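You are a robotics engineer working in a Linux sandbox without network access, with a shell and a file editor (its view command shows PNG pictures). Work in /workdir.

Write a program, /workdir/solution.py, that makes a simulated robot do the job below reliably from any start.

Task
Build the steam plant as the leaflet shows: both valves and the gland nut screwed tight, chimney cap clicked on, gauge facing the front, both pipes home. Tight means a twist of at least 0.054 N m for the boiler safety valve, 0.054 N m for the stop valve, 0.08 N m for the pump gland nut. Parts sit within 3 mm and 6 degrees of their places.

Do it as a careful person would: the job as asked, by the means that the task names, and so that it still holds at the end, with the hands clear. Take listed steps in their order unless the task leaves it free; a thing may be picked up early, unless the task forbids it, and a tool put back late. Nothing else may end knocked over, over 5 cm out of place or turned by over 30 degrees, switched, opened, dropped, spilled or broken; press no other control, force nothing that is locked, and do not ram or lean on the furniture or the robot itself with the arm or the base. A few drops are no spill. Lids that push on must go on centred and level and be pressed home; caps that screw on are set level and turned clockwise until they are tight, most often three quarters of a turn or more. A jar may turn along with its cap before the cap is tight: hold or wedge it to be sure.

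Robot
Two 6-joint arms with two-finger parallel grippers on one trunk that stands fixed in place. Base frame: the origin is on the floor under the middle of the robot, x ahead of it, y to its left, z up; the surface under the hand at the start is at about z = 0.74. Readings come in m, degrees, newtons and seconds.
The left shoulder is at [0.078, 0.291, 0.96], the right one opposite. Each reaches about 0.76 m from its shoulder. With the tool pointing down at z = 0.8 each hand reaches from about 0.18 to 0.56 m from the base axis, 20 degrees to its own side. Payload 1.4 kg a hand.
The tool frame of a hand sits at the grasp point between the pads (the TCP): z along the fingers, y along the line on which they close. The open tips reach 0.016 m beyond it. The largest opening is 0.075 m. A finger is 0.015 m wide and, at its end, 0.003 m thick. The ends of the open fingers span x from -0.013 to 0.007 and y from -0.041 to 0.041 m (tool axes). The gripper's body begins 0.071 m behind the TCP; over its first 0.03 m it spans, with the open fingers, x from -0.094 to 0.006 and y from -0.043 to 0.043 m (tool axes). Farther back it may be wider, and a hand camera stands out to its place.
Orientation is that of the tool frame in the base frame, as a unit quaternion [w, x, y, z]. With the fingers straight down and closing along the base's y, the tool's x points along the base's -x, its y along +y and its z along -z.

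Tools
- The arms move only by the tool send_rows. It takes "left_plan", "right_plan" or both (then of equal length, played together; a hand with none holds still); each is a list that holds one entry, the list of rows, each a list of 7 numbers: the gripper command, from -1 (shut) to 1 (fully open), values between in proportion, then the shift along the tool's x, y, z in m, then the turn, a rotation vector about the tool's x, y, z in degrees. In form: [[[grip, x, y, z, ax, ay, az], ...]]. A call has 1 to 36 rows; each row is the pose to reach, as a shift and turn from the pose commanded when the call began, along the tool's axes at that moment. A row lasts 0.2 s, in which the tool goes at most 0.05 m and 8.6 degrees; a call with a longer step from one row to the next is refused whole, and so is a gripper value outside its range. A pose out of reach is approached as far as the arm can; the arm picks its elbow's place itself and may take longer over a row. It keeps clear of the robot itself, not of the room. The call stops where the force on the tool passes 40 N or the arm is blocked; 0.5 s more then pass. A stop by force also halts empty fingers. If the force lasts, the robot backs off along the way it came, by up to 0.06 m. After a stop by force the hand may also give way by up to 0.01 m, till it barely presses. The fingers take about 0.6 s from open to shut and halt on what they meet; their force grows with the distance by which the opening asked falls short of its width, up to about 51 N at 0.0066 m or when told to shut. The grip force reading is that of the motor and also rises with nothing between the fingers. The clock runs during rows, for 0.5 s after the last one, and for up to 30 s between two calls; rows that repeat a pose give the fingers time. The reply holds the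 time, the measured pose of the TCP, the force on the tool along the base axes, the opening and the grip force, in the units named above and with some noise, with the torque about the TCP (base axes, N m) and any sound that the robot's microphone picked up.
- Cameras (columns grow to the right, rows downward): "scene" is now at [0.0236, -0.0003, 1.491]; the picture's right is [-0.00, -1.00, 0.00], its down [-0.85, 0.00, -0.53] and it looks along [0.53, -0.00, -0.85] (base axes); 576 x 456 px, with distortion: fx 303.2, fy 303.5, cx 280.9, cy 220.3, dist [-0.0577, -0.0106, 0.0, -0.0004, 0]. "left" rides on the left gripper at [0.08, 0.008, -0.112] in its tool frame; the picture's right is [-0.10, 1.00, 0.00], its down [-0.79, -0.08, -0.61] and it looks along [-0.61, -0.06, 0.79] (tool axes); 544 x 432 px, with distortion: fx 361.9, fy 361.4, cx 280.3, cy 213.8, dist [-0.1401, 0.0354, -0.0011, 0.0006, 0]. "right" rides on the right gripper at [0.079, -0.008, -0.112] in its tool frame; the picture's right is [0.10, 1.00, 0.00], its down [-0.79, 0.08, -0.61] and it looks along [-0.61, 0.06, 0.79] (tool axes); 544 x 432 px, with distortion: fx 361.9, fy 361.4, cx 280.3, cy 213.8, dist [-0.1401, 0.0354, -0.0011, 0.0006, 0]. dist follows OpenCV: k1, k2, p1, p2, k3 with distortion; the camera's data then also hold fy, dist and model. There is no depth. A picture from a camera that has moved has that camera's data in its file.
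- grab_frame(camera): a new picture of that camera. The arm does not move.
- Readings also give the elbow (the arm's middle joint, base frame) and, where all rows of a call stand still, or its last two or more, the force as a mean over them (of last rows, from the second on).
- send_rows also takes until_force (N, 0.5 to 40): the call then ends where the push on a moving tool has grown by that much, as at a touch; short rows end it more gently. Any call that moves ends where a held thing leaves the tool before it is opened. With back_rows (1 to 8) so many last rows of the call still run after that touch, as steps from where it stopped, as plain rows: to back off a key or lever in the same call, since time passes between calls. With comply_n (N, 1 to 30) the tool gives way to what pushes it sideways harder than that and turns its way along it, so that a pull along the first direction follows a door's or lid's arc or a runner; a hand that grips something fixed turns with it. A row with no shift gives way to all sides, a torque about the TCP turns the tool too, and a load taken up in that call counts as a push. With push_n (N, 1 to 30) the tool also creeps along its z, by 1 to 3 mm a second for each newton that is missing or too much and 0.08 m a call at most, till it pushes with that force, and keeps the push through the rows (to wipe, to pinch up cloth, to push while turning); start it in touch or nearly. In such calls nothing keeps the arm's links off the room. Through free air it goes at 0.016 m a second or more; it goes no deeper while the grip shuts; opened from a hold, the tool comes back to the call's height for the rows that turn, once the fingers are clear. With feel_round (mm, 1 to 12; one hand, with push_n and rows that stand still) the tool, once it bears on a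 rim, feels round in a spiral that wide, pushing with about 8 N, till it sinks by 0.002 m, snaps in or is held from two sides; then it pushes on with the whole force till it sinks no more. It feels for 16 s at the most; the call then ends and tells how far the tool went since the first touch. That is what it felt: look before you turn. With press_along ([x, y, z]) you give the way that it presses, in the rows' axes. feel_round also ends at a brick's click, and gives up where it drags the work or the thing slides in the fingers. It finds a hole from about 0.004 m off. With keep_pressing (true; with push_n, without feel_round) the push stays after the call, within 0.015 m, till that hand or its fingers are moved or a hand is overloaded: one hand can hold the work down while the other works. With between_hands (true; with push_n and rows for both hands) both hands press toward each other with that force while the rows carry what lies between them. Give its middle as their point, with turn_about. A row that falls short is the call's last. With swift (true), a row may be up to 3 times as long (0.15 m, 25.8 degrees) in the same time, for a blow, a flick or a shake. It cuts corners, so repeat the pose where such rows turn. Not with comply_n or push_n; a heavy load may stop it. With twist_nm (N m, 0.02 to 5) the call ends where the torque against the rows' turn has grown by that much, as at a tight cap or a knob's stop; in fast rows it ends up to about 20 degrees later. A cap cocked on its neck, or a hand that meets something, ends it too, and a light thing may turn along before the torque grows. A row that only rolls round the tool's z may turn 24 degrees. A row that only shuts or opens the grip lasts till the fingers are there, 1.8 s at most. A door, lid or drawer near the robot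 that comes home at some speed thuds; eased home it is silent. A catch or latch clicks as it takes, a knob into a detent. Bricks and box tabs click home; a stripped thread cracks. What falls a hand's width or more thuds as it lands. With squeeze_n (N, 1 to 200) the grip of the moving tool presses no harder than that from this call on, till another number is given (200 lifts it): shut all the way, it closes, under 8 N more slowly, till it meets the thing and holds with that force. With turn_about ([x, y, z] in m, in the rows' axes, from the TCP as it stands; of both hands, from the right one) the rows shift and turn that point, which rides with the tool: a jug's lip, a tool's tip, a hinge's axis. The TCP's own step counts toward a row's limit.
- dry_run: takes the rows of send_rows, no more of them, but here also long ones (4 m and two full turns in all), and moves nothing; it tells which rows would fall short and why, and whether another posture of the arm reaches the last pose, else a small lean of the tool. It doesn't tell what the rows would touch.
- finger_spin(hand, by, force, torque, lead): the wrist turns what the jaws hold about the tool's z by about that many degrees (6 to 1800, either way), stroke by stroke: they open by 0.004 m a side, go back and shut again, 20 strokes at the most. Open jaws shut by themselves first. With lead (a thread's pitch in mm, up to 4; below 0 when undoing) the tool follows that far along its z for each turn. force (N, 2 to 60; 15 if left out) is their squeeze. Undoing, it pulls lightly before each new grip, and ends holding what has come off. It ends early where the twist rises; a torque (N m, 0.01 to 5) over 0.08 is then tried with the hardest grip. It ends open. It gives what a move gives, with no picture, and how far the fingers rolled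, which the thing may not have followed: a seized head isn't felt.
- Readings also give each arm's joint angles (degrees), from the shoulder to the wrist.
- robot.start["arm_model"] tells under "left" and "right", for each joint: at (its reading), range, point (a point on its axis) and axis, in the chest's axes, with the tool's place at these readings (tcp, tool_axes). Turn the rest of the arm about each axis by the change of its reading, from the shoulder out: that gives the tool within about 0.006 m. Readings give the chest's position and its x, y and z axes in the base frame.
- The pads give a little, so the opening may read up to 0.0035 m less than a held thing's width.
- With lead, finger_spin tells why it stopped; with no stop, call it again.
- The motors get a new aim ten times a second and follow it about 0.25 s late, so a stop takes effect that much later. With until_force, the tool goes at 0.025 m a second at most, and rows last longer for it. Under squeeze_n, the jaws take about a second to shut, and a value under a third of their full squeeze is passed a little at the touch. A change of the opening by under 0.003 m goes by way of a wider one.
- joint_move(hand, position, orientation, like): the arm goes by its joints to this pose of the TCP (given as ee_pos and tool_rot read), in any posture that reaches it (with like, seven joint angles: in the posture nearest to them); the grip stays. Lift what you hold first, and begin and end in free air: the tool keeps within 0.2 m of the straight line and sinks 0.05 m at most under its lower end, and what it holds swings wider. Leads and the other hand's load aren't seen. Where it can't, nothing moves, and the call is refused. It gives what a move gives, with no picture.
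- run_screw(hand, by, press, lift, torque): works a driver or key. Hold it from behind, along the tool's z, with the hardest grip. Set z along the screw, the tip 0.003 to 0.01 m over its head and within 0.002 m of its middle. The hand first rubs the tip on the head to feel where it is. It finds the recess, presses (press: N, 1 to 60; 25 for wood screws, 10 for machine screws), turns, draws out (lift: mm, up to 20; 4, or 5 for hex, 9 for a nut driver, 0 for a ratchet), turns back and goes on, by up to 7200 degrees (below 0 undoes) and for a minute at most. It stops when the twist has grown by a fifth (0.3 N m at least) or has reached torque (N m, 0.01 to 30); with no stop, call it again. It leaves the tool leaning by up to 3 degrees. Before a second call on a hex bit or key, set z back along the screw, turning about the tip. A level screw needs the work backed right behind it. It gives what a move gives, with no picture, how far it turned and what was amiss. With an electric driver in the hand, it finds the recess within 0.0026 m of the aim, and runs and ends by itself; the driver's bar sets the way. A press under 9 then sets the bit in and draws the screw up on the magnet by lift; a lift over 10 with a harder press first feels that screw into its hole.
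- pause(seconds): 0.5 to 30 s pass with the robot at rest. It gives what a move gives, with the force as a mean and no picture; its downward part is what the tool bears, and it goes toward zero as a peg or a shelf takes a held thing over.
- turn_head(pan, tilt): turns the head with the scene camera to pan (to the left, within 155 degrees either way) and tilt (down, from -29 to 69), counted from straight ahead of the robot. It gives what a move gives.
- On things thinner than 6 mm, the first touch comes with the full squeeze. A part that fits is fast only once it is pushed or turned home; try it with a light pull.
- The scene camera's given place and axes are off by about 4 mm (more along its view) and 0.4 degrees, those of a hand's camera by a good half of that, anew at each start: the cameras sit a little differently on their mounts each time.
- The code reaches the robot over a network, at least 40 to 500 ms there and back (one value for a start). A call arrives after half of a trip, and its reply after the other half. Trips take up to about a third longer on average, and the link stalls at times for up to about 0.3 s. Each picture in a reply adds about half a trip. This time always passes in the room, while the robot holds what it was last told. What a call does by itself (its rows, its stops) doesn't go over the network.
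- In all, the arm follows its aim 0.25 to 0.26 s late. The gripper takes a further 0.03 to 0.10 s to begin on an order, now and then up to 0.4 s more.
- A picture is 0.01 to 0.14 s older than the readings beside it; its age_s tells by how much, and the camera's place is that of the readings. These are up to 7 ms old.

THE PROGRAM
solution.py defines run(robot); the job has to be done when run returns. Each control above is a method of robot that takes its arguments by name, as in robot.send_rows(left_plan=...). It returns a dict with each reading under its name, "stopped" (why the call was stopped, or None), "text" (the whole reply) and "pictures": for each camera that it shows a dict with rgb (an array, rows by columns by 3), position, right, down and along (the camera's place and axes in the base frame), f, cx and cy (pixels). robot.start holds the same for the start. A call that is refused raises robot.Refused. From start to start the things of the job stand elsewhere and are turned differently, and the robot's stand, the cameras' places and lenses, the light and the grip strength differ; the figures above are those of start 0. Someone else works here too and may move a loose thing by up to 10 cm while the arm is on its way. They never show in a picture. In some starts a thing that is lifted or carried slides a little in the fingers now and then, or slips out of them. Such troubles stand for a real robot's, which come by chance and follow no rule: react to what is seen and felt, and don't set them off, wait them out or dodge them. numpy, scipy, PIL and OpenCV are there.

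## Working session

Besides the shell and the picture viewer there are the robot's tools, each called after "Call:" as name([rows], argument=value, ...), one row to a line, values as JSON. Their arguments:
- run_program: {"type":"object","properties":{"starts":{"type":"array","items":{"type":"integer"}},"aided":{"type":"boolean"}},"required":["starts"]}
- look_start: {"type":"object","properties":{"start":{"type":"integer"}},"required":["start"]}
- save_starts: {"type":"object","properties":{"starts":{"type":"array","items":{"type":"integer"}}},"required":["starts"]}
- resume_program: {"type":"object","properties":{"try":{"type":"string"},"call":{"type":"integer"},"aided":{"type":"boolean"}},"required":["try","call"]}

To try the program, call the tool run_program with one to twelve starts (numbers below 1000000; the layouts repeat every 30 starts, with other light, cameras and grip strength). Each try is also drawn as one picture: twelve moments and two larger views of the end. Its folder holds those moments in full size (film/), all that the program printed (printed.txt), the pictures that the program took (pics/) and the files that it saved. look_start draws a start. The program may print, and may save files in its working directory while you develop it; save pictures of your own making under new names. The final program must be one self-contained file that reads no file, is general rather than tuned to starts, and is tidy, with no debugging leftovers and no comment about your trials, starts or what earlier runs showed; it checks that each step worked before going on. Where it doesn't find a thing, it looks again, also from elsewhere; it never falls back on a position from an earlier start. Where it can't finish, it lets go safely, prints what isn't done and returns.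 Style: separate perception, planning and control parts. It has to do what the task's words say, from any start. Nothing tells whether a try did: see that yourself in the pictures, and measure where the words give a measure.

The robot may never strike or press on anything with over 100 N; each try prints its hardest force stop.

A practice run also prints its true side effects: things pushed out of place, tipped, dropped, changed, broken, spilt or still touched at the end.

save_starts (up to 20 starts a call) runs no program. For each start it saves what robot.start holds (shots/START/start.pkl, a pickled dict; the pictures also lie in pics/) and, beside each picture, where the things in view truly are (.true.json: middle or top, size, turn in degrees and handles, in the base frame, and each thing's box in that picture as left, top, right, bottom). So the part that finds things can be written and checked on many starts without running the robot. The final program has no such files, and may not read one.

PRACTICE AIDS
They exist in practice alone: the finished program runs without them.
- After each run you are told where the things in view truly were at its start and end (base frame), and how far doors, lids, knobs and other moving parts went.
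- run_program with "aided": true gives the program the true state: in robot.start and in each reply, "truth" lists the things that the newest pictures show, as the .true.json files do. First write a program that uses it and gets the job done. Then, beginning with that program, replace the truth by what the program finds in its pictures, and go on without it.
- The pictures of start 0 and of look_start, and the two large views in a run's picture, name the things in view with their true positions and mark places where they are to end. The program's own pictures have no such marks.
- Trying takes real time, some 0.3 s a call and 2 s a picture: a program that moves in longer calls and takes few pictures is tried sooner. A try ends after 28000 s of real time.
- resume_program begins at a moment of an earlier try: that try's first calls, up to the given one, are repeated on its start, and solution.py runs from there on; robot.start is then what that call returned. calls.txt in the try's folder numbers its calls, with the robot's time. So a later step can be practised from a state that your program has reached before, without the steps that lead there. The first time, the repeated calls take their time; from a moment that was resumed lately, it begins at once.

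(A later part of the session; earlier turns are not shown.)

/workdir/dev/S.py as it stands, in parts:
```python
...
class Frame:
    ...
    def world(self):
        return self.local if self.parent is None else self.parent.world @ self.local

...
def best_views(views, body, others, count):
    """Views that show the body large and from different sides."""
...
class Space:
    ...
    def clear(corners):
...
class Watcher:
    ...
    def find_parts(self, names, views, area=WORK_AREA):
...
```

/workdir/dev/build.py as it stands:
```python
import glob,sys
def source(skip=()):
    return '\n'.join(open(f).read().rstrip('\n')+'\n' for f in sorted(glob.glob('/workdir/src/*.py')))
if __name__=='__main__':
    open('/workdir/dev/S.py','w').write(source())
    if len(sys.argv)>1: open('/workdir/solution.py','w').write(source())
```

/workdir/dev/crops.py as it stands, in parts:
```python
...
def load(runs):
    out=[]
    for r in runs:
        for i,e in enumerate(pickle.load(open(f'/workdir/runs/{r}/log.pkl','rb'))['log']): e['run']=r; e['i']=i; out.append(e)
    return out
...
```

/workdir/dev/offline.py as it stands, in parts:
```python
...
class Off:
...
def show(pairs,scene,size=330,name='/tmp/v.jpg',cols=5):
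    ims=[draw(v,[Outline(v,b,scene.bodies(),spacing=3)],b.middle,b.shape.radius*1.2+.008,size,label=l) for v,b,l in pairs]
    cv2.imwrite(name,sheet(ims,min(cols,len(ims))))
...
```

```bash
cd /workdir/dev; cat > t19.py <<'E'
from offline import *
import S
O=Off('032_start204'); sc=O.scene; W=O.watcher
print([t for t in json.load(open('/workdir/shots/204/pics/000_scene.true.json'))['things'] if 'ram' in t['name']] if 'things' in json.load(open('/workdir/shots/204/pics/000_scene.true.json')) else json.load(open('/workdir/shots/204/pics/000_scene.true.json')).keys())
print(sc.board.world[:3,3],sc.bedplate.world[:3,3])
W.find_parts(['ram'],O.survey); a=copy.copy(sc.parts['ram']); NB=S.neighbours
S.neighbours=lambda body,bodies,reach=.12:[o for o in NB(body,bodies,reach) if o.name!='board']
sc.parts.clear(); W.find_parts(['ram'],O.survey); b=sc.parts['ram']
vs=best_views(O.survey,b,[],4); sc.parts.clear()
show([(v,x,l) for x,l in ((a,'new'),(b,'old')) for v in vs],sc,330,cols=4)
E
./py t19.py | cut -c1-400
```

```text
[{'name': 'pump ram', 'centre': [0.603, 0.031, 0.749], 'size': [0.024, 0.024, 0.086], 'yaw': 6.0, 'tilt': 85, 'foot_top_z': [0.731, 0.767], 'box': [272, 170, 299, 183]}]
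[0.44 0.07 0.74] [0.47 0.07 0.75]
```

View /tmp/v.jpg

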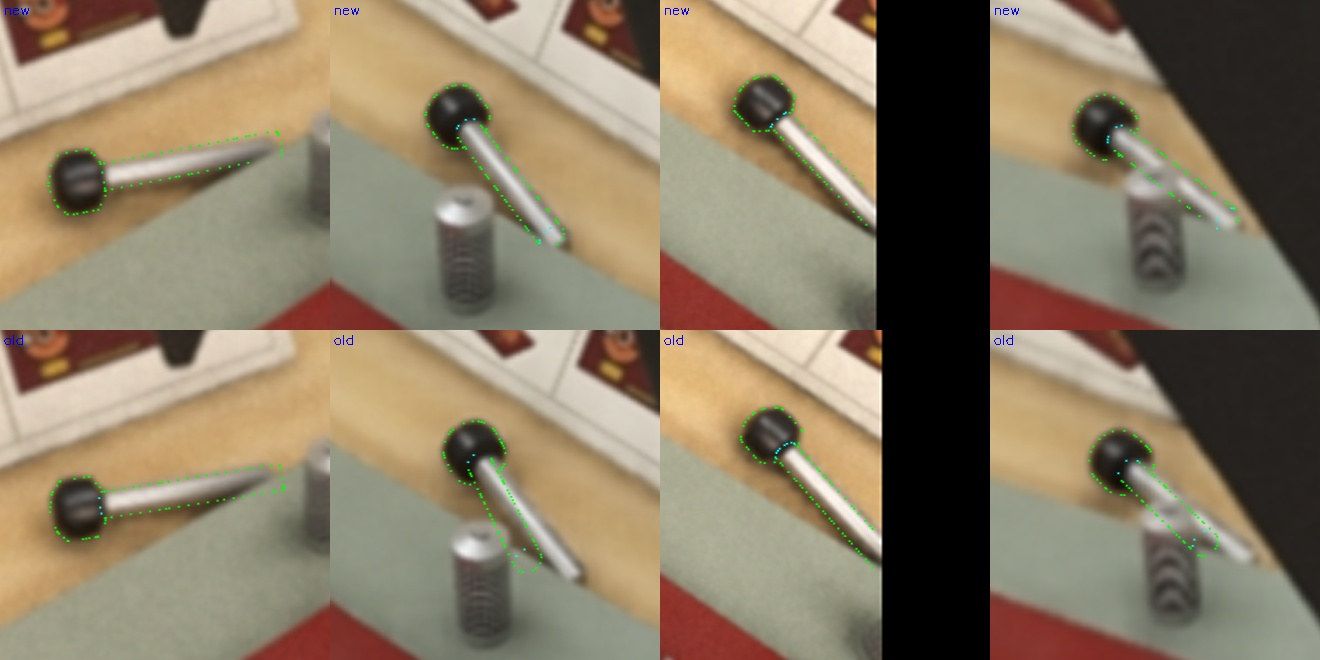

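```bash
cd /workdir; python3 dev/build.py x; cp solution.py /tmp/sol_039.py; rm -rf /tmp/src_039; cp -r src /tmp/src_039
```

```text
(no output)
```

Call:
run_program(starts=[224,225,226,227,228,229,230,234,237,241,245,265])

```text
start 224: the program ran to its end; ended at 1678 s after 1010 calls; force stops 0; side effects: none; picture: runs/039_start224/film.png
truly, at the start (base frame, m): gas burner middle [0.374, 0.28, 0.758], turned 69.0 degrees; firebox middle [0.382, 0.377, 0.775], turned -38.0 degrees; upright boiler middle [0.554, 0.407, 0.795], turned 73.0 degrees; tall chimney middle [0.59, 0.22, 0.786], turned -95.0 degrees; small boiler gauge middle [0.385, 0.085, 0.779], turned -90.0 degrees; feed pump middle [0.42, -0.372, 0.776], turned 32.0 degrees; pump ram middle [0.413, -0.252, 0.758], turned -28.0 degrees; copper feed tank middle [0.569, -0.376, 0.775], turned -176.0 degrees; water strainer middle [0.62, -0.298, 0.771], turned 46.0 degrees; feed tank lid middle [0.325, -0.259, 0.76], turned -178.0 degrees; wide copper pipe middle [0.385, 0.005, 0.782], turned -90.0 degrees; narrow copper pipe middle [0.385, -0.09, 0.776], turned -90.0 degrees; boiler safety valve middle [0.455, 0.22, 0.767], turned -90.0 degrees; stop valve middle [0.52, 0.22, 0.763], turned -90.0 degrees; copper chimney cap middle [0.4, 0.143, 0.757], turned 95.0 degrees; pump gland nut middle [0.38, -0.175, 0.757], turned -90.0 degrees
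truly, at the end (base frame, m): firebox middle [0.52, 0.115, 0.783], turned -90.0 degrees; upright boiler middle [0.52, 0.107, 0.852], turned -90.0 degrees; tall chimney middle [0.52, 0.115, 0.927], turned -103.0 degrees; small boiler gauge middle [0.483, 0.116, 0.897], turned -88.0 degrees; feed pump middle [0.52, 0.009, 0.793], turned 90.0 degrees; pump ram middle [0.52, 0.009, 0.83], turned -7.0 degrees; copper feed tank middle [0.52, -0.07, 0.788], turned -90.0 degrees; feed tank lid middle [0.519, -0.077, 0.821], turned 91.0 degrees; wide copper pipe middle [0.52, 0.054, 0.84], turned -90.0 degrees; narrow copper pipe middle [0.52, -0.028, 0.834], turned -90.0 degrees; boiler safety valve middle [0.52, 0.135, 0.909], turned -87.0 degrees; stop valve middle [0.52, 0.096, 0.908], turned -78.0 degrees; copper chimney cap middle [0.52, 0.115, 0.964], turned 103.0 degrees; pump gland nut middle [0.52, 0.009, 0.831], turned -72.0 degrees
trouble: the ram has left the jaws
trouble: the right arm does not reach
the steam plant is built

start 225: the program ran to its end; ended at 757 s after 423 calls; force stops 0; side effects: none; picture: runs/039_start225/film.png
truly, at the start (base frame, m): gas burner middle [0.561, 0.142, 0.758], turned 30.0 degrees; firebox middle [0.314, 0.23, 0.775], turned 60.0 degrees; upright boiler middle [0.459, 0.312, 0.799], turned 26.0 degrees; tall chimney middle [0.54, 0.22, 0.786], turned -95.0 degrees; small boiler gauge middle [0.357, 0.042, 0.756], turned 16.0 degrees; feed pump middle [0.502, -0.182, 0.785], turned -61.0 degrees; pump ram middle [0.603, -0.066, 0.783], turned -149.0 degrees; copper feed tank middle [0.579, -0.279, 0.78], turned -178.0 degrees; water strainer middle [0.427, -0.316, 0.771], turned 177.0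 degrees; feed tank lid middle [0.272, -0.335, 0.759], turned -48.0 degrees; wide copper pipe middle [0.335, 0.005, 0.782], turned -90.0 degrees; narrow copper pipe middle [0.335, -0.09, 0.776], turned -90.0 degrees; boiler safety valve middle [0.405, 0.22, 0.767], turned -90.0 degrees; stop valve middle [0.46, 0.21, 0.763], turned -14.0 degrees; copper chimney cap middle [0.331, 0.13, 0.757], turned -98.0 degrees; pump gland nut middle [0.345, -0.194, 0.757], turned -128.0 degrees
truly, at the end (base frame, m): firebox middle [0.47, 0.115, 0.783], turned 89.0 degrees; upright boiler middle [0.469, 0.106, 0.852], turned -91.0 degrees; tall chimney middle [0.54, 0.22, 0.786], turned -95.0 degrees; small boiler gauge middle [0.357, -0.278, 0.756], turned 1.0 degrees; feed pump middle [0.502, -0.182, 0.785], turned -61.0 degrees; pump ram middle [0.603, -0.066, 0.783], turned -149.0 degrees; copper feed tank middle [0.579, -0.279, 0.78], turned -178.0 degrees; water strainer middle [0.427, -0.316, 0.771], turned 177.0 degrees; feed tank lid middle [0.271, -0.335, 0.759], turned -50.0 degrees; wide copper pipe middle [0.335, 0.005, 0.782], turned -90.0 degrees; narrow copper pipe middle [0.335, -0.09, 0.776], turned -90.0 degrees; boiler safety valve middle [0.47, 0.135, 0.909], turned -65.0 degrees; stop valve middle [0.469, 0.096, 0.908], turned -58.0 degrees; copper chimney cap middle [0.331, 0.13, 0.757], turned -98.0 degrees; pump gland nut middle [0.345, -0.194, 0.757], turned -128.0 degrees
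trouble: the gauge lies otherwise than planned
trouble: the gauge lies otherwise than planned
trouble: the gauge is held otherwise than planned
trouble: the gauge lies otherwise than planned
trouble: the gauge lies otherwise than planned
trouble: the gauge lies otherwise than planned
trouble: the gauge lies otherwise than planned
trouble: the gauge lies otherwise than planned
trouble: the gauge lies otherwise than planned
trouble: the gauge could not be fitted
not fitted: gauge, chimney, cap, tank, pump, strainer, gland nut, lid, ram, wide pipe, narrow pipe

start 226: the program ran to its end; ended at 1396 s after 858 calls; force stops 0; side effects: none; picture: runs/039_start226/film.png
truly, at the start (base frame, m): gas burner middle [0.267, -0.087, 0.749], turned 163.0 degrees; firebox middle [0.342, 0.346, 0.773], turned -27.0 degrees; upright boiler middle [0.538, 0.401, 0.775], turned -178.0 degrees; tall chimney middle [0.54, 0.17, 0.786], turned -95.0 degrees; small boiler gauge middle [0.335, 0.035, 0.779], turned -90.0 degrees; feed pump middle [0.603, -0.007, 0.782], turned 97.0 degrees; pump ram middle [0.411, -0.21, 0.758], turned -83.0 degrees; copper feed tank middle [0.57, -0.383, 0.78], turned 180.0 degrees; water strainer middle [0.568, -0.108, 0.771], turned 104.0 degrees; feed tank lid middle [0.372, -0.481, 0.753], turned 97.0 degrees; wide copper pipe middle [0.335, -0.045, 0.782], turned -90.0 degrees; narrow copper pipe middle [0.335, -0.14, 0.776], turned -90.0 degrees; boiler safety valve middle [0.405, 0.17, 0.767], turned -90.0 degrees; stop valve middle [0.468, 0.185, 0.763], turned 95.0 degrees; copper chimney cap middle [0.335, 0.1, 0.757], turned -90.0 degrees; pump gland nut middle [0.33, -0.225, 0.757], turned -90.0 degrees
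truly, at the end (base frame, m): firebox middle [0.47, 0.065, 0.783], turned -90.0 degrees; upright boiler middle [0.47, 0.057, 0.852], turned -90.0 degrees; tall chimney middle [0.47, 0.065, 0.927], turned -109.0 degrees; small boiler gauge middle [0.433, 0.065, 0.897], turned -89.0 degrees; feed pump middle [0.47, -0.041, 0.793], turned 89.0 degrees; pump ram middle [0.47, -0.041, 0.83], turned 70.0 degrees; copper feed tank middle [0.469, -0.121, 0.788], turned -90.0 degrees; feed tank lid middle [0.469, -0.127, 0.821], turned -171.0 degrees; wide copper pipe middle [0.47, 0.004, 0.84], turned -90.0 degrees; narrow copper pipe middle [0.469, -0.078, 0.834], turned -90.0 degrees; boiler safety valve middle [0.47, 0.085, 0.909], turned -152.0 degrees; stop valve middle [0.47, 0.046, 0.908], turned 86.0 degrees; copper chimney cap middle [0.47, 0.065, 0.964], turned -96.0 degrees; pump gland nut middle [0.47, -0.041, 0.831], turned -61.0 degrees
trouble: the ram does not go in
the steam plant is built

start 227: the program ran to its end; ended at 1547 s after 906 calls; force stops 0; side effects: none; picture: runs/039_start227/film.png
truly, at the start (base frame, m): gas burner middle [0.652, 0.336, 0.753], turned -65.0 degrees; firebox middle [0.449, 0.512, 0.775], turned -33.0 degrees; upright boiler middle [0.621, 0.543, 0.797], turned -109.0 degrees; tall chimney middle [0.59, 0.37, 0.786], turned -95.0 degrees; small boiler gauge middle [0.385, 0.235, 0.779], turned -90.0 degrees; feed pump middle [0.634, -0.145, 0.785], turned -127.0 degrees; pump ram middle [0.6, 0.042, 0.758], turned -5.0 degrees; copper feed tank middle [0.375, -0.117, 0.78], turned -84.0 degrees; water strainer middle [0.612, -0.065, 0.771], turned -71.0 degrees; feed tank lid middle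 [0.419, -0.223, 0.753], turned 68.0 degrees; wide copper pipe middle [0.385, 0.155, 0.782], turned -90.0 degrees; narrow copper pipe middle [0.385, 0.06, 0.776], turned -90.0 degrees; boiler safety valve middle [0.429, 0.393, 0.757], turned -134.0 degrees; copper chimney cap middle [0.385, 0.3, 0.757], turned -90.0 degrees; pump gland nut middle [0.392, -0.045, 0.757], turned 44.0 degrees; steam plant board middle [0.485, 0.17, 0.757], turned -90.0 degrees
truly, at the end (base frame, m): firebox middle [0.52, 0.265, 0.783], turned -91.0 degrees; upright boiler middle [0.52, 0.256, 0.852], turned -91.0 degrees; tall chimney middle [0.52, 0.264, 0.927], turned 71.0 degrees; small boiler gauge middle [0.483, 0.265, 0.897], turned -88.0 degrees; feed pump middle [0.52, 0.159, 0.793], turned -90.0 degrees; pump ram middle [0.519, 0.159, 0.83], turned 41.0 degrees; copper feed tank middle [0.519, 0.079, 0.788], turned -90.0 degrees; feed tank lid middle [0.519, 0.072, 0.821], turned 115.0 degrees; wide copper pipe middle [0.52, 0.203, 0.84], turned -90.0 degrees; narrow copper pipe middle [0.519, 0.122, 0.834], turned -90.0 degrees; boiler safety valve middle [0.52, 0.284, 0.909], turned 46.0 degrees; stop valve middle [0.52, 0.245, 0.908], turned -65.0 degrees; copper chimney cap middle [0.52, 0.264, 0.964], turned -99.0 degrees; pump gland nut middle [0.52, 0.159, 0.831], turned 84.0 degrees
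trouble: the chimney is not where it was
trouble: the right arm does not reach
trouble: the gland nut is not where it was
trouble: the right arm does not reach
trouble: the ram lies otherwise than planned
the steam plant is built

start 228: the program ran to its end; ended at 1543 s after 964 calls; force stops 0; side effects: none; picture: runs/039_start228/film.png
truly, at the start (base frame, m): gas burner middle [0.35, 0.264, 0.749], turned 149.0 degrees; firebox middle [0.669, 0.271, 0.775], turned -14.0 degrees; upright boiler middle [0.422, 0.382, 0.79], turned -119.0 degrees; tall chimney middle [0.64, 0.17, 0.786], turned -95.0 degrees; small boiler gauge middle [0.435, 0.035, 0.779], turned -90.0 degrees; feed pump middle [0.495, -0.424, 0.776], turned 167.0 degrees; pump ram middle [0.373, -0.087, 0.783], turned -7.0 degrees; copper feed tank middle [0.674, -0.466, 0.771], turned 14.0 degrees; water strainer middle [0.507, -0.326, 0.771], turned -14.0 degrees; feed tank lid middle [0.508, -0.238, 0.762], turned -156.0 degrees; wide copper pipe middle [0.435, -0.045, 0.782], turned -90.0 degrees; narrow copper pipe middle [0.435, -0.14, 0.776], turned -90.0 degrees; boiler safety valve middle [0.505, 0.17, 0.767], turned -90.0 degrees; stop valve middle [0.576, 0.184, 0.763], turned -123.0 degrees; copper chimney cap middle [0.418, 0.105, 0.757], turned -99.0 degrees; pump gland nut middle [0.432, -0.209, 0.757], turned 22.0 degrees
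truly, at the end (base frame, m): firebox middle [0.569, 0.065, 0.783], turned -90.0 degrees; upright boiler middle [0.569, 0.056, 0.852], turned -90.0 degrees; tall chimney middle [0.569, 0.065, 0.927], turned -109.0 degrees; small boiler gauge middle [0.532, 0.066, 0.897], turned -90.0 degrees; feed pump middle [0.569, -0.041, 0.793], turned 90.0 degrees; pump ram middle [0.569, -0.041, 0.83], turned -11.0 degrees; copper feed tank middle [0.57, -0.12, 0.788], turned -90.0 degrees; feed tank lid middle [0.569, -0.128, 0.821], turned -159.0 degrees; wide copper pipe middle [0.569, 0.003, 0.84], turned -90.0 degrees; narrow copper pipe middle [0.569, -0.078, 0.834], turned -90.0 degrees; boiler safety valve middle [0.57, 0.085, 0.909], turned -79.0 degrees; stop valve middle [0.569, 0.046, 0.908], turned -131.0 degrees; copper chimney cap middle [0.569, 0.065, 0.964], turned -102.0 degrees; pump gland nut middle [0.569, -0.041, 0.831], turned 47.0 degrees
trouble: the boiler has left the jaws
the steam plant is built

start 229: the program ran to its end; ended at 1528 s after 887 calls; force stops 0; side effects: none; picture: runs/039_start229/film.png
truly, at the start (base frame, m): gas burner middle [0.7, 0.276, 0.754], turned -20.0 degrees; firebox middle [0.486, 0.361, 0.771], turned 42.0 degrees; upright boiler middle [0.421, 0.205, 0.799], turned -136.0 degrees; tall chimney middle [0.64, 0.17, 0.786], turned -95.0 degrees; small boiler gauge middle [0.435, 0.035, 0.779], turned -90.0 degrees; feed pump middle [0.362, -0.073, 0.781], turned 65.0 degrees; pump ram middle [0.669, -0.259, 0.754], turned 104.0 degrees; copper feed tank middle [0.575, -0.291, 0.78], turned 69.0 degrees; water strainer middle [0.511, -0.415, 0.762], turned 173.0 degrees; feed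 tank lid middle [0.37, -0.242, 0.759], turned -69.0 degrees; wide copper pipe middle [0.435, -0.045, 0.782], turned -90.0 degrees; narrow copper pipe middle [0.435, -0.14, 0.776], turned -90.0 degrees; boiler safety valve middle [0.505, 0.17, 0.767], turned -90.0 degrees; stop valve middle [0.57, 0.17, 0.763], turned -90.0 degrees; copper chimney cap middle [0.435, 0.1, 0.757], turned -90.0 degrees; pump gland nut middle [0.452, -0.225, 0.757], turned -100.0 degrees
truly, at the end (base frame, m): firebox middle [0.57, 0.065, 0.783], turned -91.0 degrees; upright boiler middle [0.57, 0.056, 0.852], turned -90.0 degrees; tall chimney middle [0.57, 0.065, 0.927], turned -109.0 degrees; small boiler gauge middle [0.533, 0.065, 0.897], turned -89.0 degrees; feed pump middle [0.57, -0.041, 0.793], turned 90.0 degrees; pump ram middle [0.57, -0.042, 0.83], turned 105.0 degrees; copper feed tank middle [0.57, -0.121, 0.788], turned -90.0 degrees; feed tank lid middle [0.57, -0.128, 0.821], turned -68.0 degrees; wide copper pipe middle [0.57, 0.003, 0.84], turned -90.0 degrees; narrow copper pipe middle [0.57, -0.079, 0.834], turned -90.0 degrees; boiler safety valve middle [0.57, 0.085, 0.909], turned -91.0 degrees; stop valve middle [0.57, 0.046, 0.908], turned -83.0 degrees; copper chimney cap middle [0.57, 0.065, 0.964], turned -94.0 degrees; pump gland nut middle [0.57, -0.041, 0.831], turned -66.0 degrees
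trouble: the burner lies otherwise than planned
the steam plant is built

start 230: the program ran to its end; ended at 1763 s after 1094 calls; force stops 0; side effects: none; picture: runs/039_start230/film.png
truly, at the start (base frame, m): gas burner middle [0.421, 0.157, 0.754], turned 7.0 degrees; firebox middle [0.451, 0.361, 0.771], turned -1.0 degrees; upright boiler middle [0.677, 0.304, 0.799], turned 172.0 degrees; tall chimney middle [0.69, 0.17, 0.786], turned -95.0 degrees; small boiler gauge middle [0.503, 0.047, 0.776], turned 116.0 degrees; feed pump middle [0.41, -0.065, 0.781], turned -173.0 degrees; pump ram middle [0.555, -0.292, 0.758], turned -43.0 degrees; water strainer middle [0.444, -0.006, 0.771], turned 14.0 degrees; feed tank lid middle [0.521, -0.398, 0.76], turned -152.0 degrees; wide copper pipe middle [0.485, -0.045, 0.782], turned -90.0 degrees; narrow copper pipe middle [0.485, -0.14, 0.776], turned -90.0 degrees; boiler safety valve middle [0.555, 0.17, 0.767], turned -90.0 degrees; stop valve middle [0.606, 0.18, 0.763], turned -6.0 degrees; copper chimney cap middle [0.485, 0.1, 0.757], turned -90.0 degrees; pump gland nut middle [0.48, -0.225, 0.757], turned -90.0 degrees; steam plant board middle [0.585, -0.03, 0.757], turned -90.0 degrees
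truly, at the end (base frame, m): firebox middle [0.62, 0.065, 0.783], turned -91.0 degrees; upright boiler middle [0.619, 0.056, 0.852], turned -91.0 degrees; tall chimney middle [0.62, 0.065, 0.927], turned -96.0 degrees; small boiler gauge middle [0.583, 0.065, 0.897], turned -88.0 degrees; feed pump middle [0.62, -0.042, 0.793], turned 90.0 degrees; pump ram middle [0.619, -0.042, 0.83], turned 113.0 degrees; copper feed tank middle [0.62, -0.121, 0.788], turned -90.0 degrees; feed tank lid middle [0.619, -0.128, 0.821], turned -70.0 degrees; wide copper pipe middle [0.62, 0.002, 0.84], turned -90.0 degrees; narrow copper pipe middle [0.62, -0.078, 0.834], turned -90.0 degrees; boiler safety valve middle [0.62, 0.084, 0.909], turned -75.0 degrees; stop valve middle [0.62, 0.045, 0.908], turned -20.0 degrees; copper chimney cap middle [0.62, 0.065, 0.964], turned -85.0 degrees; pump gland nut middle [0.62, -0.042, 0.831], turned -56.0 degrees
the steam plant is built

start 234: the program ran to its end; ended at 1398 s after 781 calls; force stops 0; side effects: none; picture: runs/039_start234/film.png
truly, at the start (base frame, m): gas burner middle [0.277, 0.284, 0.755], turned 106.0 degrees; firebox middle [0.329, 0.446, 0.772], turned 45.0 degrees; upright boiler middle [0.518, 0.416, 0.799], turned 175.0 degrees; tall chimney middle [0.54, 0.27, 0.786], turned -95.0 degrees; small boiler gauge middle [0.335, 0.135, 0.779], turned -90.0 degrees; feed pump middle [0.42, -0.367, 0.776], turned 96.0 degrees; pump ram middle [0.603, 0.032, 0.749], turned 6.0 degrees; copper feed tank middle [0.543, -0.322, 0.771], turned -39.0 degrees; water strainer middle [0.549, -0.002, 0.771], turned -53.0 degrees; feed tank lid middle [0.299, -0.379, 0.753], turned 143.0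 degrees; wide copper pipe middle [0.335, 0.055, 0.782], turned -90.0 degrees; narrow copper pipe middle [0.335, -0.04, 0.776], turned -90.0 degrees; boiler safety valve middle [0.416, 0.304, 0.757], turned 179.0 degrees; stop valve middle [0.47, 0.27, 0.763], turned -90.0 degrees; copper chimney cap middle [0.335, 0.2, 0.757], turned -90.0 degrees; pump gland nut middle [0.314, -0.139, 0.757], turned 40.0 degrees
truly, at the end (base frame, m): firebox middle [0.469, 0.166, 0.783], turned 90.0 degrees; upright boiler middle [0.468, 0.157, 0.852], turned -90.0 degrees; tall chimney middle [0.469, 0.165, 0.927], turned -114.0 degrees; small boiler gauge middle [0.432, 0.166, 0.897], turned -90.0 degrees; feed pump middle [0.469, 0.059, 0.793], turned 90.0 degrees; pump ram middle [0.469, 0.059, 0.83], turned 56.0 degrees; copper feed tank middle [0.469, -0.02, 0.788], turned -90.0 degrees; feed tank lid middle [0.469, -0.027, 0.821], turned -154.0 degrees; wide copper pipe middle [0.468, 0.104, 0.84], turned -90.0 degrees; narrow copper pipe middle [0.468, 0.023, 0.834], turned -91.0 degrees; boiler safety valve middle [0.469, 0.185, 0.909], turned 144.0 degrees; stop valve middle [0.469, 0.146, 0.908], turned -73.0 degrees; copper chimney cap middle [0.469, 0.165, 0.964], turned -94.0 degrees; pump gland nut middle [0.469, 0.059, 0.831], turned 103.0 degrees
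trouble: the ram lies otherwise than planned
trouble: the ram lies otherwise than planned
trouble: there is no way to take the ram to its seat
the steam plant is built

start 237: the program ran to its end; ended at 1398 s after 772 calls; force stops 0; side effects: none; picture: runs/039_start237/film.png
truly, at the start (base frame, m): gas burner middle [0.261, 0.357, 0.749], turned 177.0 degrees; firebox middle [0.303, 0.458, 0.775], turned 1.0 degrees; upright boiler middle [0.49, 0.468, 0.799], turned 67.0 degrees; tall chimney middle [0.55, 0.313, 0.786], turned 78.0 degrees; small boiler gauge middle [0.335, 0.185, 0.779], turned -90.0 degrees; feed pump middle [0.516, -0.332, 0.776], turned 83.0 degrees; pump ram middle [0.394, -0.255, 0.783], turned 170.0 degrees; copper feed tank middle [0.42, -0.181, 0.78], turned 172.0 degrees; water strainer middle [0.289, -0.308, 0.762], turned -22.0 degrees; feed tank lid middle [0.278, -0.155, 0.761], turned -116.0 degrees; wide copper pipe middle [0.335, 0.105, 0.782], turned -90.0 degrees; narrow copper pipe middle [0.335, 0.01, 0.776], turned -90.0 degrees; boiler safety valve middle [0.405, 0.32, 0.767], turned -90.0 degrees; stop valve middle [0.47, 0.32, 0.763], turned -90.0 degrees; copper chimney cap middle [0.335, 0.25, 0.757], turned -90.0 degrees; pump gland nut middle [0.353, -0.07, 0.757], turned -31.0 degrees
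truly, at the end (base frame, m): firebox middle [0.469, 0.215, 0.783], turned -90.0 degrees; upright boiler middle [0.469, 0.207, 0.852], turned -90.0 degrees; tall chimney middle [0.469, 0.215, 0.927], turned 63.0 degrees; small boiler gauge middle [0.432, 0.215, 0.897], turned -90.0 degrees; feed pump middle [0.469, 0.109, 0.793], turned 90.0 degrees; pump ram middle [0.469, 0.109, 0.83], turned -156.0 degrees; copper feed tank middle [0.469, 0.03, 0.788], turned -90.0 degrees; feed tank lid middle [0.468, 0.022, 0.821], turned 29.0 degrees; wide copper pipe middle [0.469, 0.154, 0.84], turned -91.0 degrees; narrow copper pipe middle [0.469, 0.073, 0.834], turned -90.0 degrees; boiler safety valve middle [0.469, 0.235, 0.909], turned -146.0 degrees; stop valve middle [0.469, 0.196, 0.908], turned -69.0 degrees; copper chimney cap middle [0.469, 0.215, 0.964], turned -88.0 degrees; pump gland nut middle [0.469, 0.109, 0.831], turned 24.0 degrees
the steam plant is built

start 241: the program ran to its end; ended at 1863 s after 1124 calls; force stops 0; side effects: none; picture: runs/039_start241/film.png
truly, at the start (base frame, m): gas burner middle [0.612, 0.358, 0.749], turned -67.0 degrees; firebox middle [0.415, 0.308, 0.775], turned 87.0 degrees; upright boiler middle [0.621, 0.248, 0.799], turned 12.0 degrees; tall chimney middle [0.64, 0.17, 0.786], turned -95.0 degrees; small boiler gauge middle [0.448, 0.019, 0.776], turned 155.0 degrees; feed pump middle [0.786, -0.256, 0.776], turned -35.0 degrees; pump ram middle [0.486, -0.263, 0.758], turned 92.0 degrees; water strainer middle [0.358, -0.299, 0.749], turned 91.0 degrees; feed tank lid middle [0.479, -0.42, 0.753], turned 23.0 degrees; wide copper pipe middle [0.435, -0.045, 0.782], turned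 -90.0 degrees; narrow copper pipe middle [0.435, -0.14, 0.776], turned -90.0 degrees; boiler safety valve middle [0.527, 0.145, 0.757], turned 44.0 degrees; stop valve middle [0.57, 0.17, 0.763], turned -90.0 degrees; copper chimney cap middle [0.449, 0.085, 0.757], turned -134.0 degrees; pump gland nut middle [0.43, -0.225, 0.757], turned -90.0 degrees; steam plant board middle [0.535, -0.03, 0.757], turned -90.0 degrees
truly, at the end (base frame, m): firebox middle [0.569, 0.065, 0.783], turned 89.0 degrees; upright boiler middle [0.569, 0.057, 0.852], turned -90.0 degrees; tall chimney middle [0.569, 0.065, 0.927], turned -110.0 degrees; small boiler gauge middle [0.532, 0.066, 0.897], turned -90.0 degrees; feed pump middle [0.569, -0.041, 0.793], turned -90.0 degrees; pump ram middle [0.57, -0.041, 0.83], turned 138.0 degrees; copper feed tank middle [0.57, -0.121, 0.788], turned -90.0 degrees; feed tank lid middle [0.57, -0.128, 0.821], turned 59.0 degrees; wide copper pipe middle [0.569, 0.003, 0.84], turned -90.0 degrees; narrow copper pipe middle [0.57, -0.079, 0.834], turned -90.0 degrees; boiler safety valve middle [0.57, 0.085, 0.909], turned 129.0 degrees; stop valve middle [0.569, 0.046, 0.908], turned -86.0 degrees; copper chimney cap middle [0.569, 0.065, 0.964], turned -137.0 degrees; pump gland nut middle [0.569, -0.041, 0.831], turned -59.0 degrees
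trouble: the safety valve lies otherwise than planned
trouble: the gauge lies otherwise than planned
trouble: the left arm does not reach
trouble: the strainer is not where it was
trouble: the strainer is not where it was
trouble: the strainer is not where it was
the steam plant is built

start 245: the program ran to its end; ended at 1914 s after 983 calls; force stops 0; side effects: none; picture: runs/039_start245/film.png
truly, at the start (base frame, m): gas burner middle [0.373, -0.068, 0.754], turned 130.0 degrees; firebox middle [0.454, 0.358, 0.772], turned 7.0 degrees; upright boiler middle [0.679, 0.297, 0.799], turned 66.0 degrees; tall chimney middle [0.64, 0.17, 0.786], turned -95.0 degrees; small boiler gauge middle [0.435, 0.035, 0.779], turned -90.0 degrees; feed pump middle [0.527, -0.411, 0.782], turned 124.0 degrees; copper feed tank middle [0.517, -0.251, 0.78], turned 64.0 degrees; water strainer middle [0.418, -0.3, 0.771], turned 59.0 degrees; feed tank lid middle [0.38, -0.397, 0.76], turned 55.0 degrees; wide copper pipe middle [0.435, -0.045, 0.782], turned -90.0 degrees; narrow copper pipe middle [0.435, -0.14, 0.776], turned -90.0 degrees; boiler safety valve middle [0.505, 0.17, 0.767], turned -90.0 degrees; stop valve middle [0.589, 0.152, 0.763], turned -25.0 degrees; copper chimney cap middle [0.421, 0.088, 0.757], turned 19.0 degrees; pump gland nut middle [0.43, -0.225, 0.757], turned -90.0 degrees; steam plant board middle [0.535, -0.03, 0.757], turned -90.0 degrees
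truly, at the end (base frame, m): firebox middle [0.57, 0.065, 0.783], turned -90.0 degrees; upright boiler middle [0.569, 0.056, 0.852], turned -90.0 degrees; tall chimney middle [0.57, 0.065, 0.927], turned -116.0 degrees; small boiler gauge middle [0.533, 0.065, 0.897], turned -89.0 degrees; feed pump middle [0.569, -0.041, 0.793], turned 89.0 degrees; pump ram middle [0.569, -0.042, 0.83], turned -133.0 degrees; copper feed tank middle [0.569, -0.121, 0.788], turned -89.0 degrees; feed tank lid middle [0.569, -0.128, 0.821], turned 131.0 degrees; wide copper pipe middle [0.57, 0.003, 0.84], turned -90.0 degrees; narrow copper pipe middle [0.569, -0.079, 0.834], turned -90.0 degrees; boiler safety valve middle [0.57, 0.084, 0.909], turned -80.0 degrees; stop valve middle [0.57, 0.045, 0.908], turned -20.0 degrees; copper chimney cap middle [0.57, 0.065, 0.964], turned 15.0 degrees; pump gland nut middle [0.569, -0.041, 0.831], turned -62.0 degrees
trouble: the boiler has shifted in the jaws
trouble: the boiler has shifted in the jaws
trouble: the tank has left the jaws
trouble: the right arm does not reach
the steam plant is built

start 265: the program ran to its end; ended at 1268 s after 823 calls; force stops 0; side effects: none; picture: runs/039_start265/film.png
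truly, at the start (base frame, m): gas burner middle [0.273, 0.233, 0.754], turned -113.0 degrees; firebox middle [0.364, 0.469, 0.775], turned -116.0 degrees; upright boiler middle [0.558, 0.443, 0.799], turned 122.0 degrees; tall chimney middle [0.54, 0.32, 0.786], turned -95.0 degrees; small boiler gauge middle [0.335, 0.185, 0.779], turned -90.0 degrees; feed pump middle [0.606, -0.156, 0.782], turned -90.0 degrees; pump ram middle [0.293, -0.13, 0.755], turned -72.0 degrees; copper feed tank middle [0.398, -0.334, 0.771], turned 165.0 degrees; water strainer middle [0.549, -0.266, 0.762], turned 167.0 degrees; feed tank lid middle [0.27, -0.267, 0.753], turned 169.0 degrees; wide copper pipe middle [0.335, 0.105, 0.782], turned -90.0 degrees; narrow copper pipe middle [0.335, 0.01, 0.776], turned -90.0 degrees; boiler safety valve middle [0.395, 0.355, 0.757], turned -168.0 degrees; stop valve middle [0.47, 0.32, 0.763], turned -90.0 degrees; copper chimney cap middle [0.343, 0.264, 0.757], turned -116.0 degrees; pump gland nut middle [0.33, -0.075, 0.757], turned -90.0 degrees
truly, at the end (base frame, m): firebox middle [0.469, 0.215, 0.783], turned -90.0 degrees; upright boiler middle [0.469, 0.207, 0.852], turned -90.0 degrees; tall chimney middle [0.469, 0.215, 0.927], turned -107.0 degrees; small boiler gauge middle [0.432, 0.216, 0.897], turned -89.0 degrees; feed pump middle [0.469, 0.109, 0.793], turned -90.0 degrees; pump ram middle [0.469, 0.109, 0.83], turned 145.0 degrees; copper feed tank middle [0.469, 0.03, 0.788], turned -90.0 degrees; feed tank lid middle [0.469, 0.023, 0.821], turned 148.0 degrees; wide copper pipe middle [0.469, 0.153, 0.84], turned -90.0 degrees; narrow copper pipe middle [0.469, 0.073, 0.834], turned -90.0 degrees; boiler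 safety valve middle [0.469, 0.235, 0.909], turned 32.0 degrees; stop valve middle [0.469, 0.196, 0.908], turned -143.0 degrees; copper chimney cap middle [0.469, 0.215, 0.964], turned -108.0 degrees; pump gland nut middle [0.469, 0.109, 0.831], turned -5.0 degrees
the steam plant is built
```

```bash
cd /workdir; cmp solution.py /tmp/sol_039.py && echo same; ls src; wc -l src/*.py solution.py; cat runs/039_start225/printed.txt | head -80
```

```text
same
00_geometry.py
10_shape.py
12_parts.py
14_hand_shape.py
16_kinds.py
20_fit.py
24_colour.py
26_scene.py
28_search.py
30_arm.py
32_space.py
34_route.py
36_sight.py
40_hand.py
42_pilot.py
44_skills.py
50_job.py
   121 src/00_geometry.py
   193 src/10_shape.py
   198 src/12_parts.py
    33 src/14_hand_shape.py
   149 src/16_kinds.py
   291 src/20_fit.py
    76 src/24_colour.py
   288 src/26_scene.py
   319 src/28_search.py
   157 src/30_arm.py
   198 src/32_space.py
   288 src/34_route.py
    66 src/36_sight.py
   273 src/40_hand.py
   361 src/42_pilot.py
   403 src/44_skills.py
   165 src/50_job.py
  3592 solution.py
  7171 total
trouble: the gauge lies otherwise than planned
trouble: the gauge lies otherwise than planned
trouble: the gauge is held otherwise than planned
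trouble: the gauge lies otherwise than planned
trouble: the gauge lies otherwise than planned
trouble: the gauge lies otherwise than planned
trouble: the gauge lies otherwise than planned
trouble: the gauge lies otherwise than planned
trouble: the gauge lies otherwise than planned
trouble: the gauge could not be fitted
not fitted: gauge, chimney, cap, tank, pump, strainer, gland nut, lid, ram, wide pipe, narrow pipe
```

Call:
save_starts(starts=[225])

```text
shots/225: start.pkl, pics/000_scene.true.json, pics/000_right.true.json, pics/000_left.true.json
```

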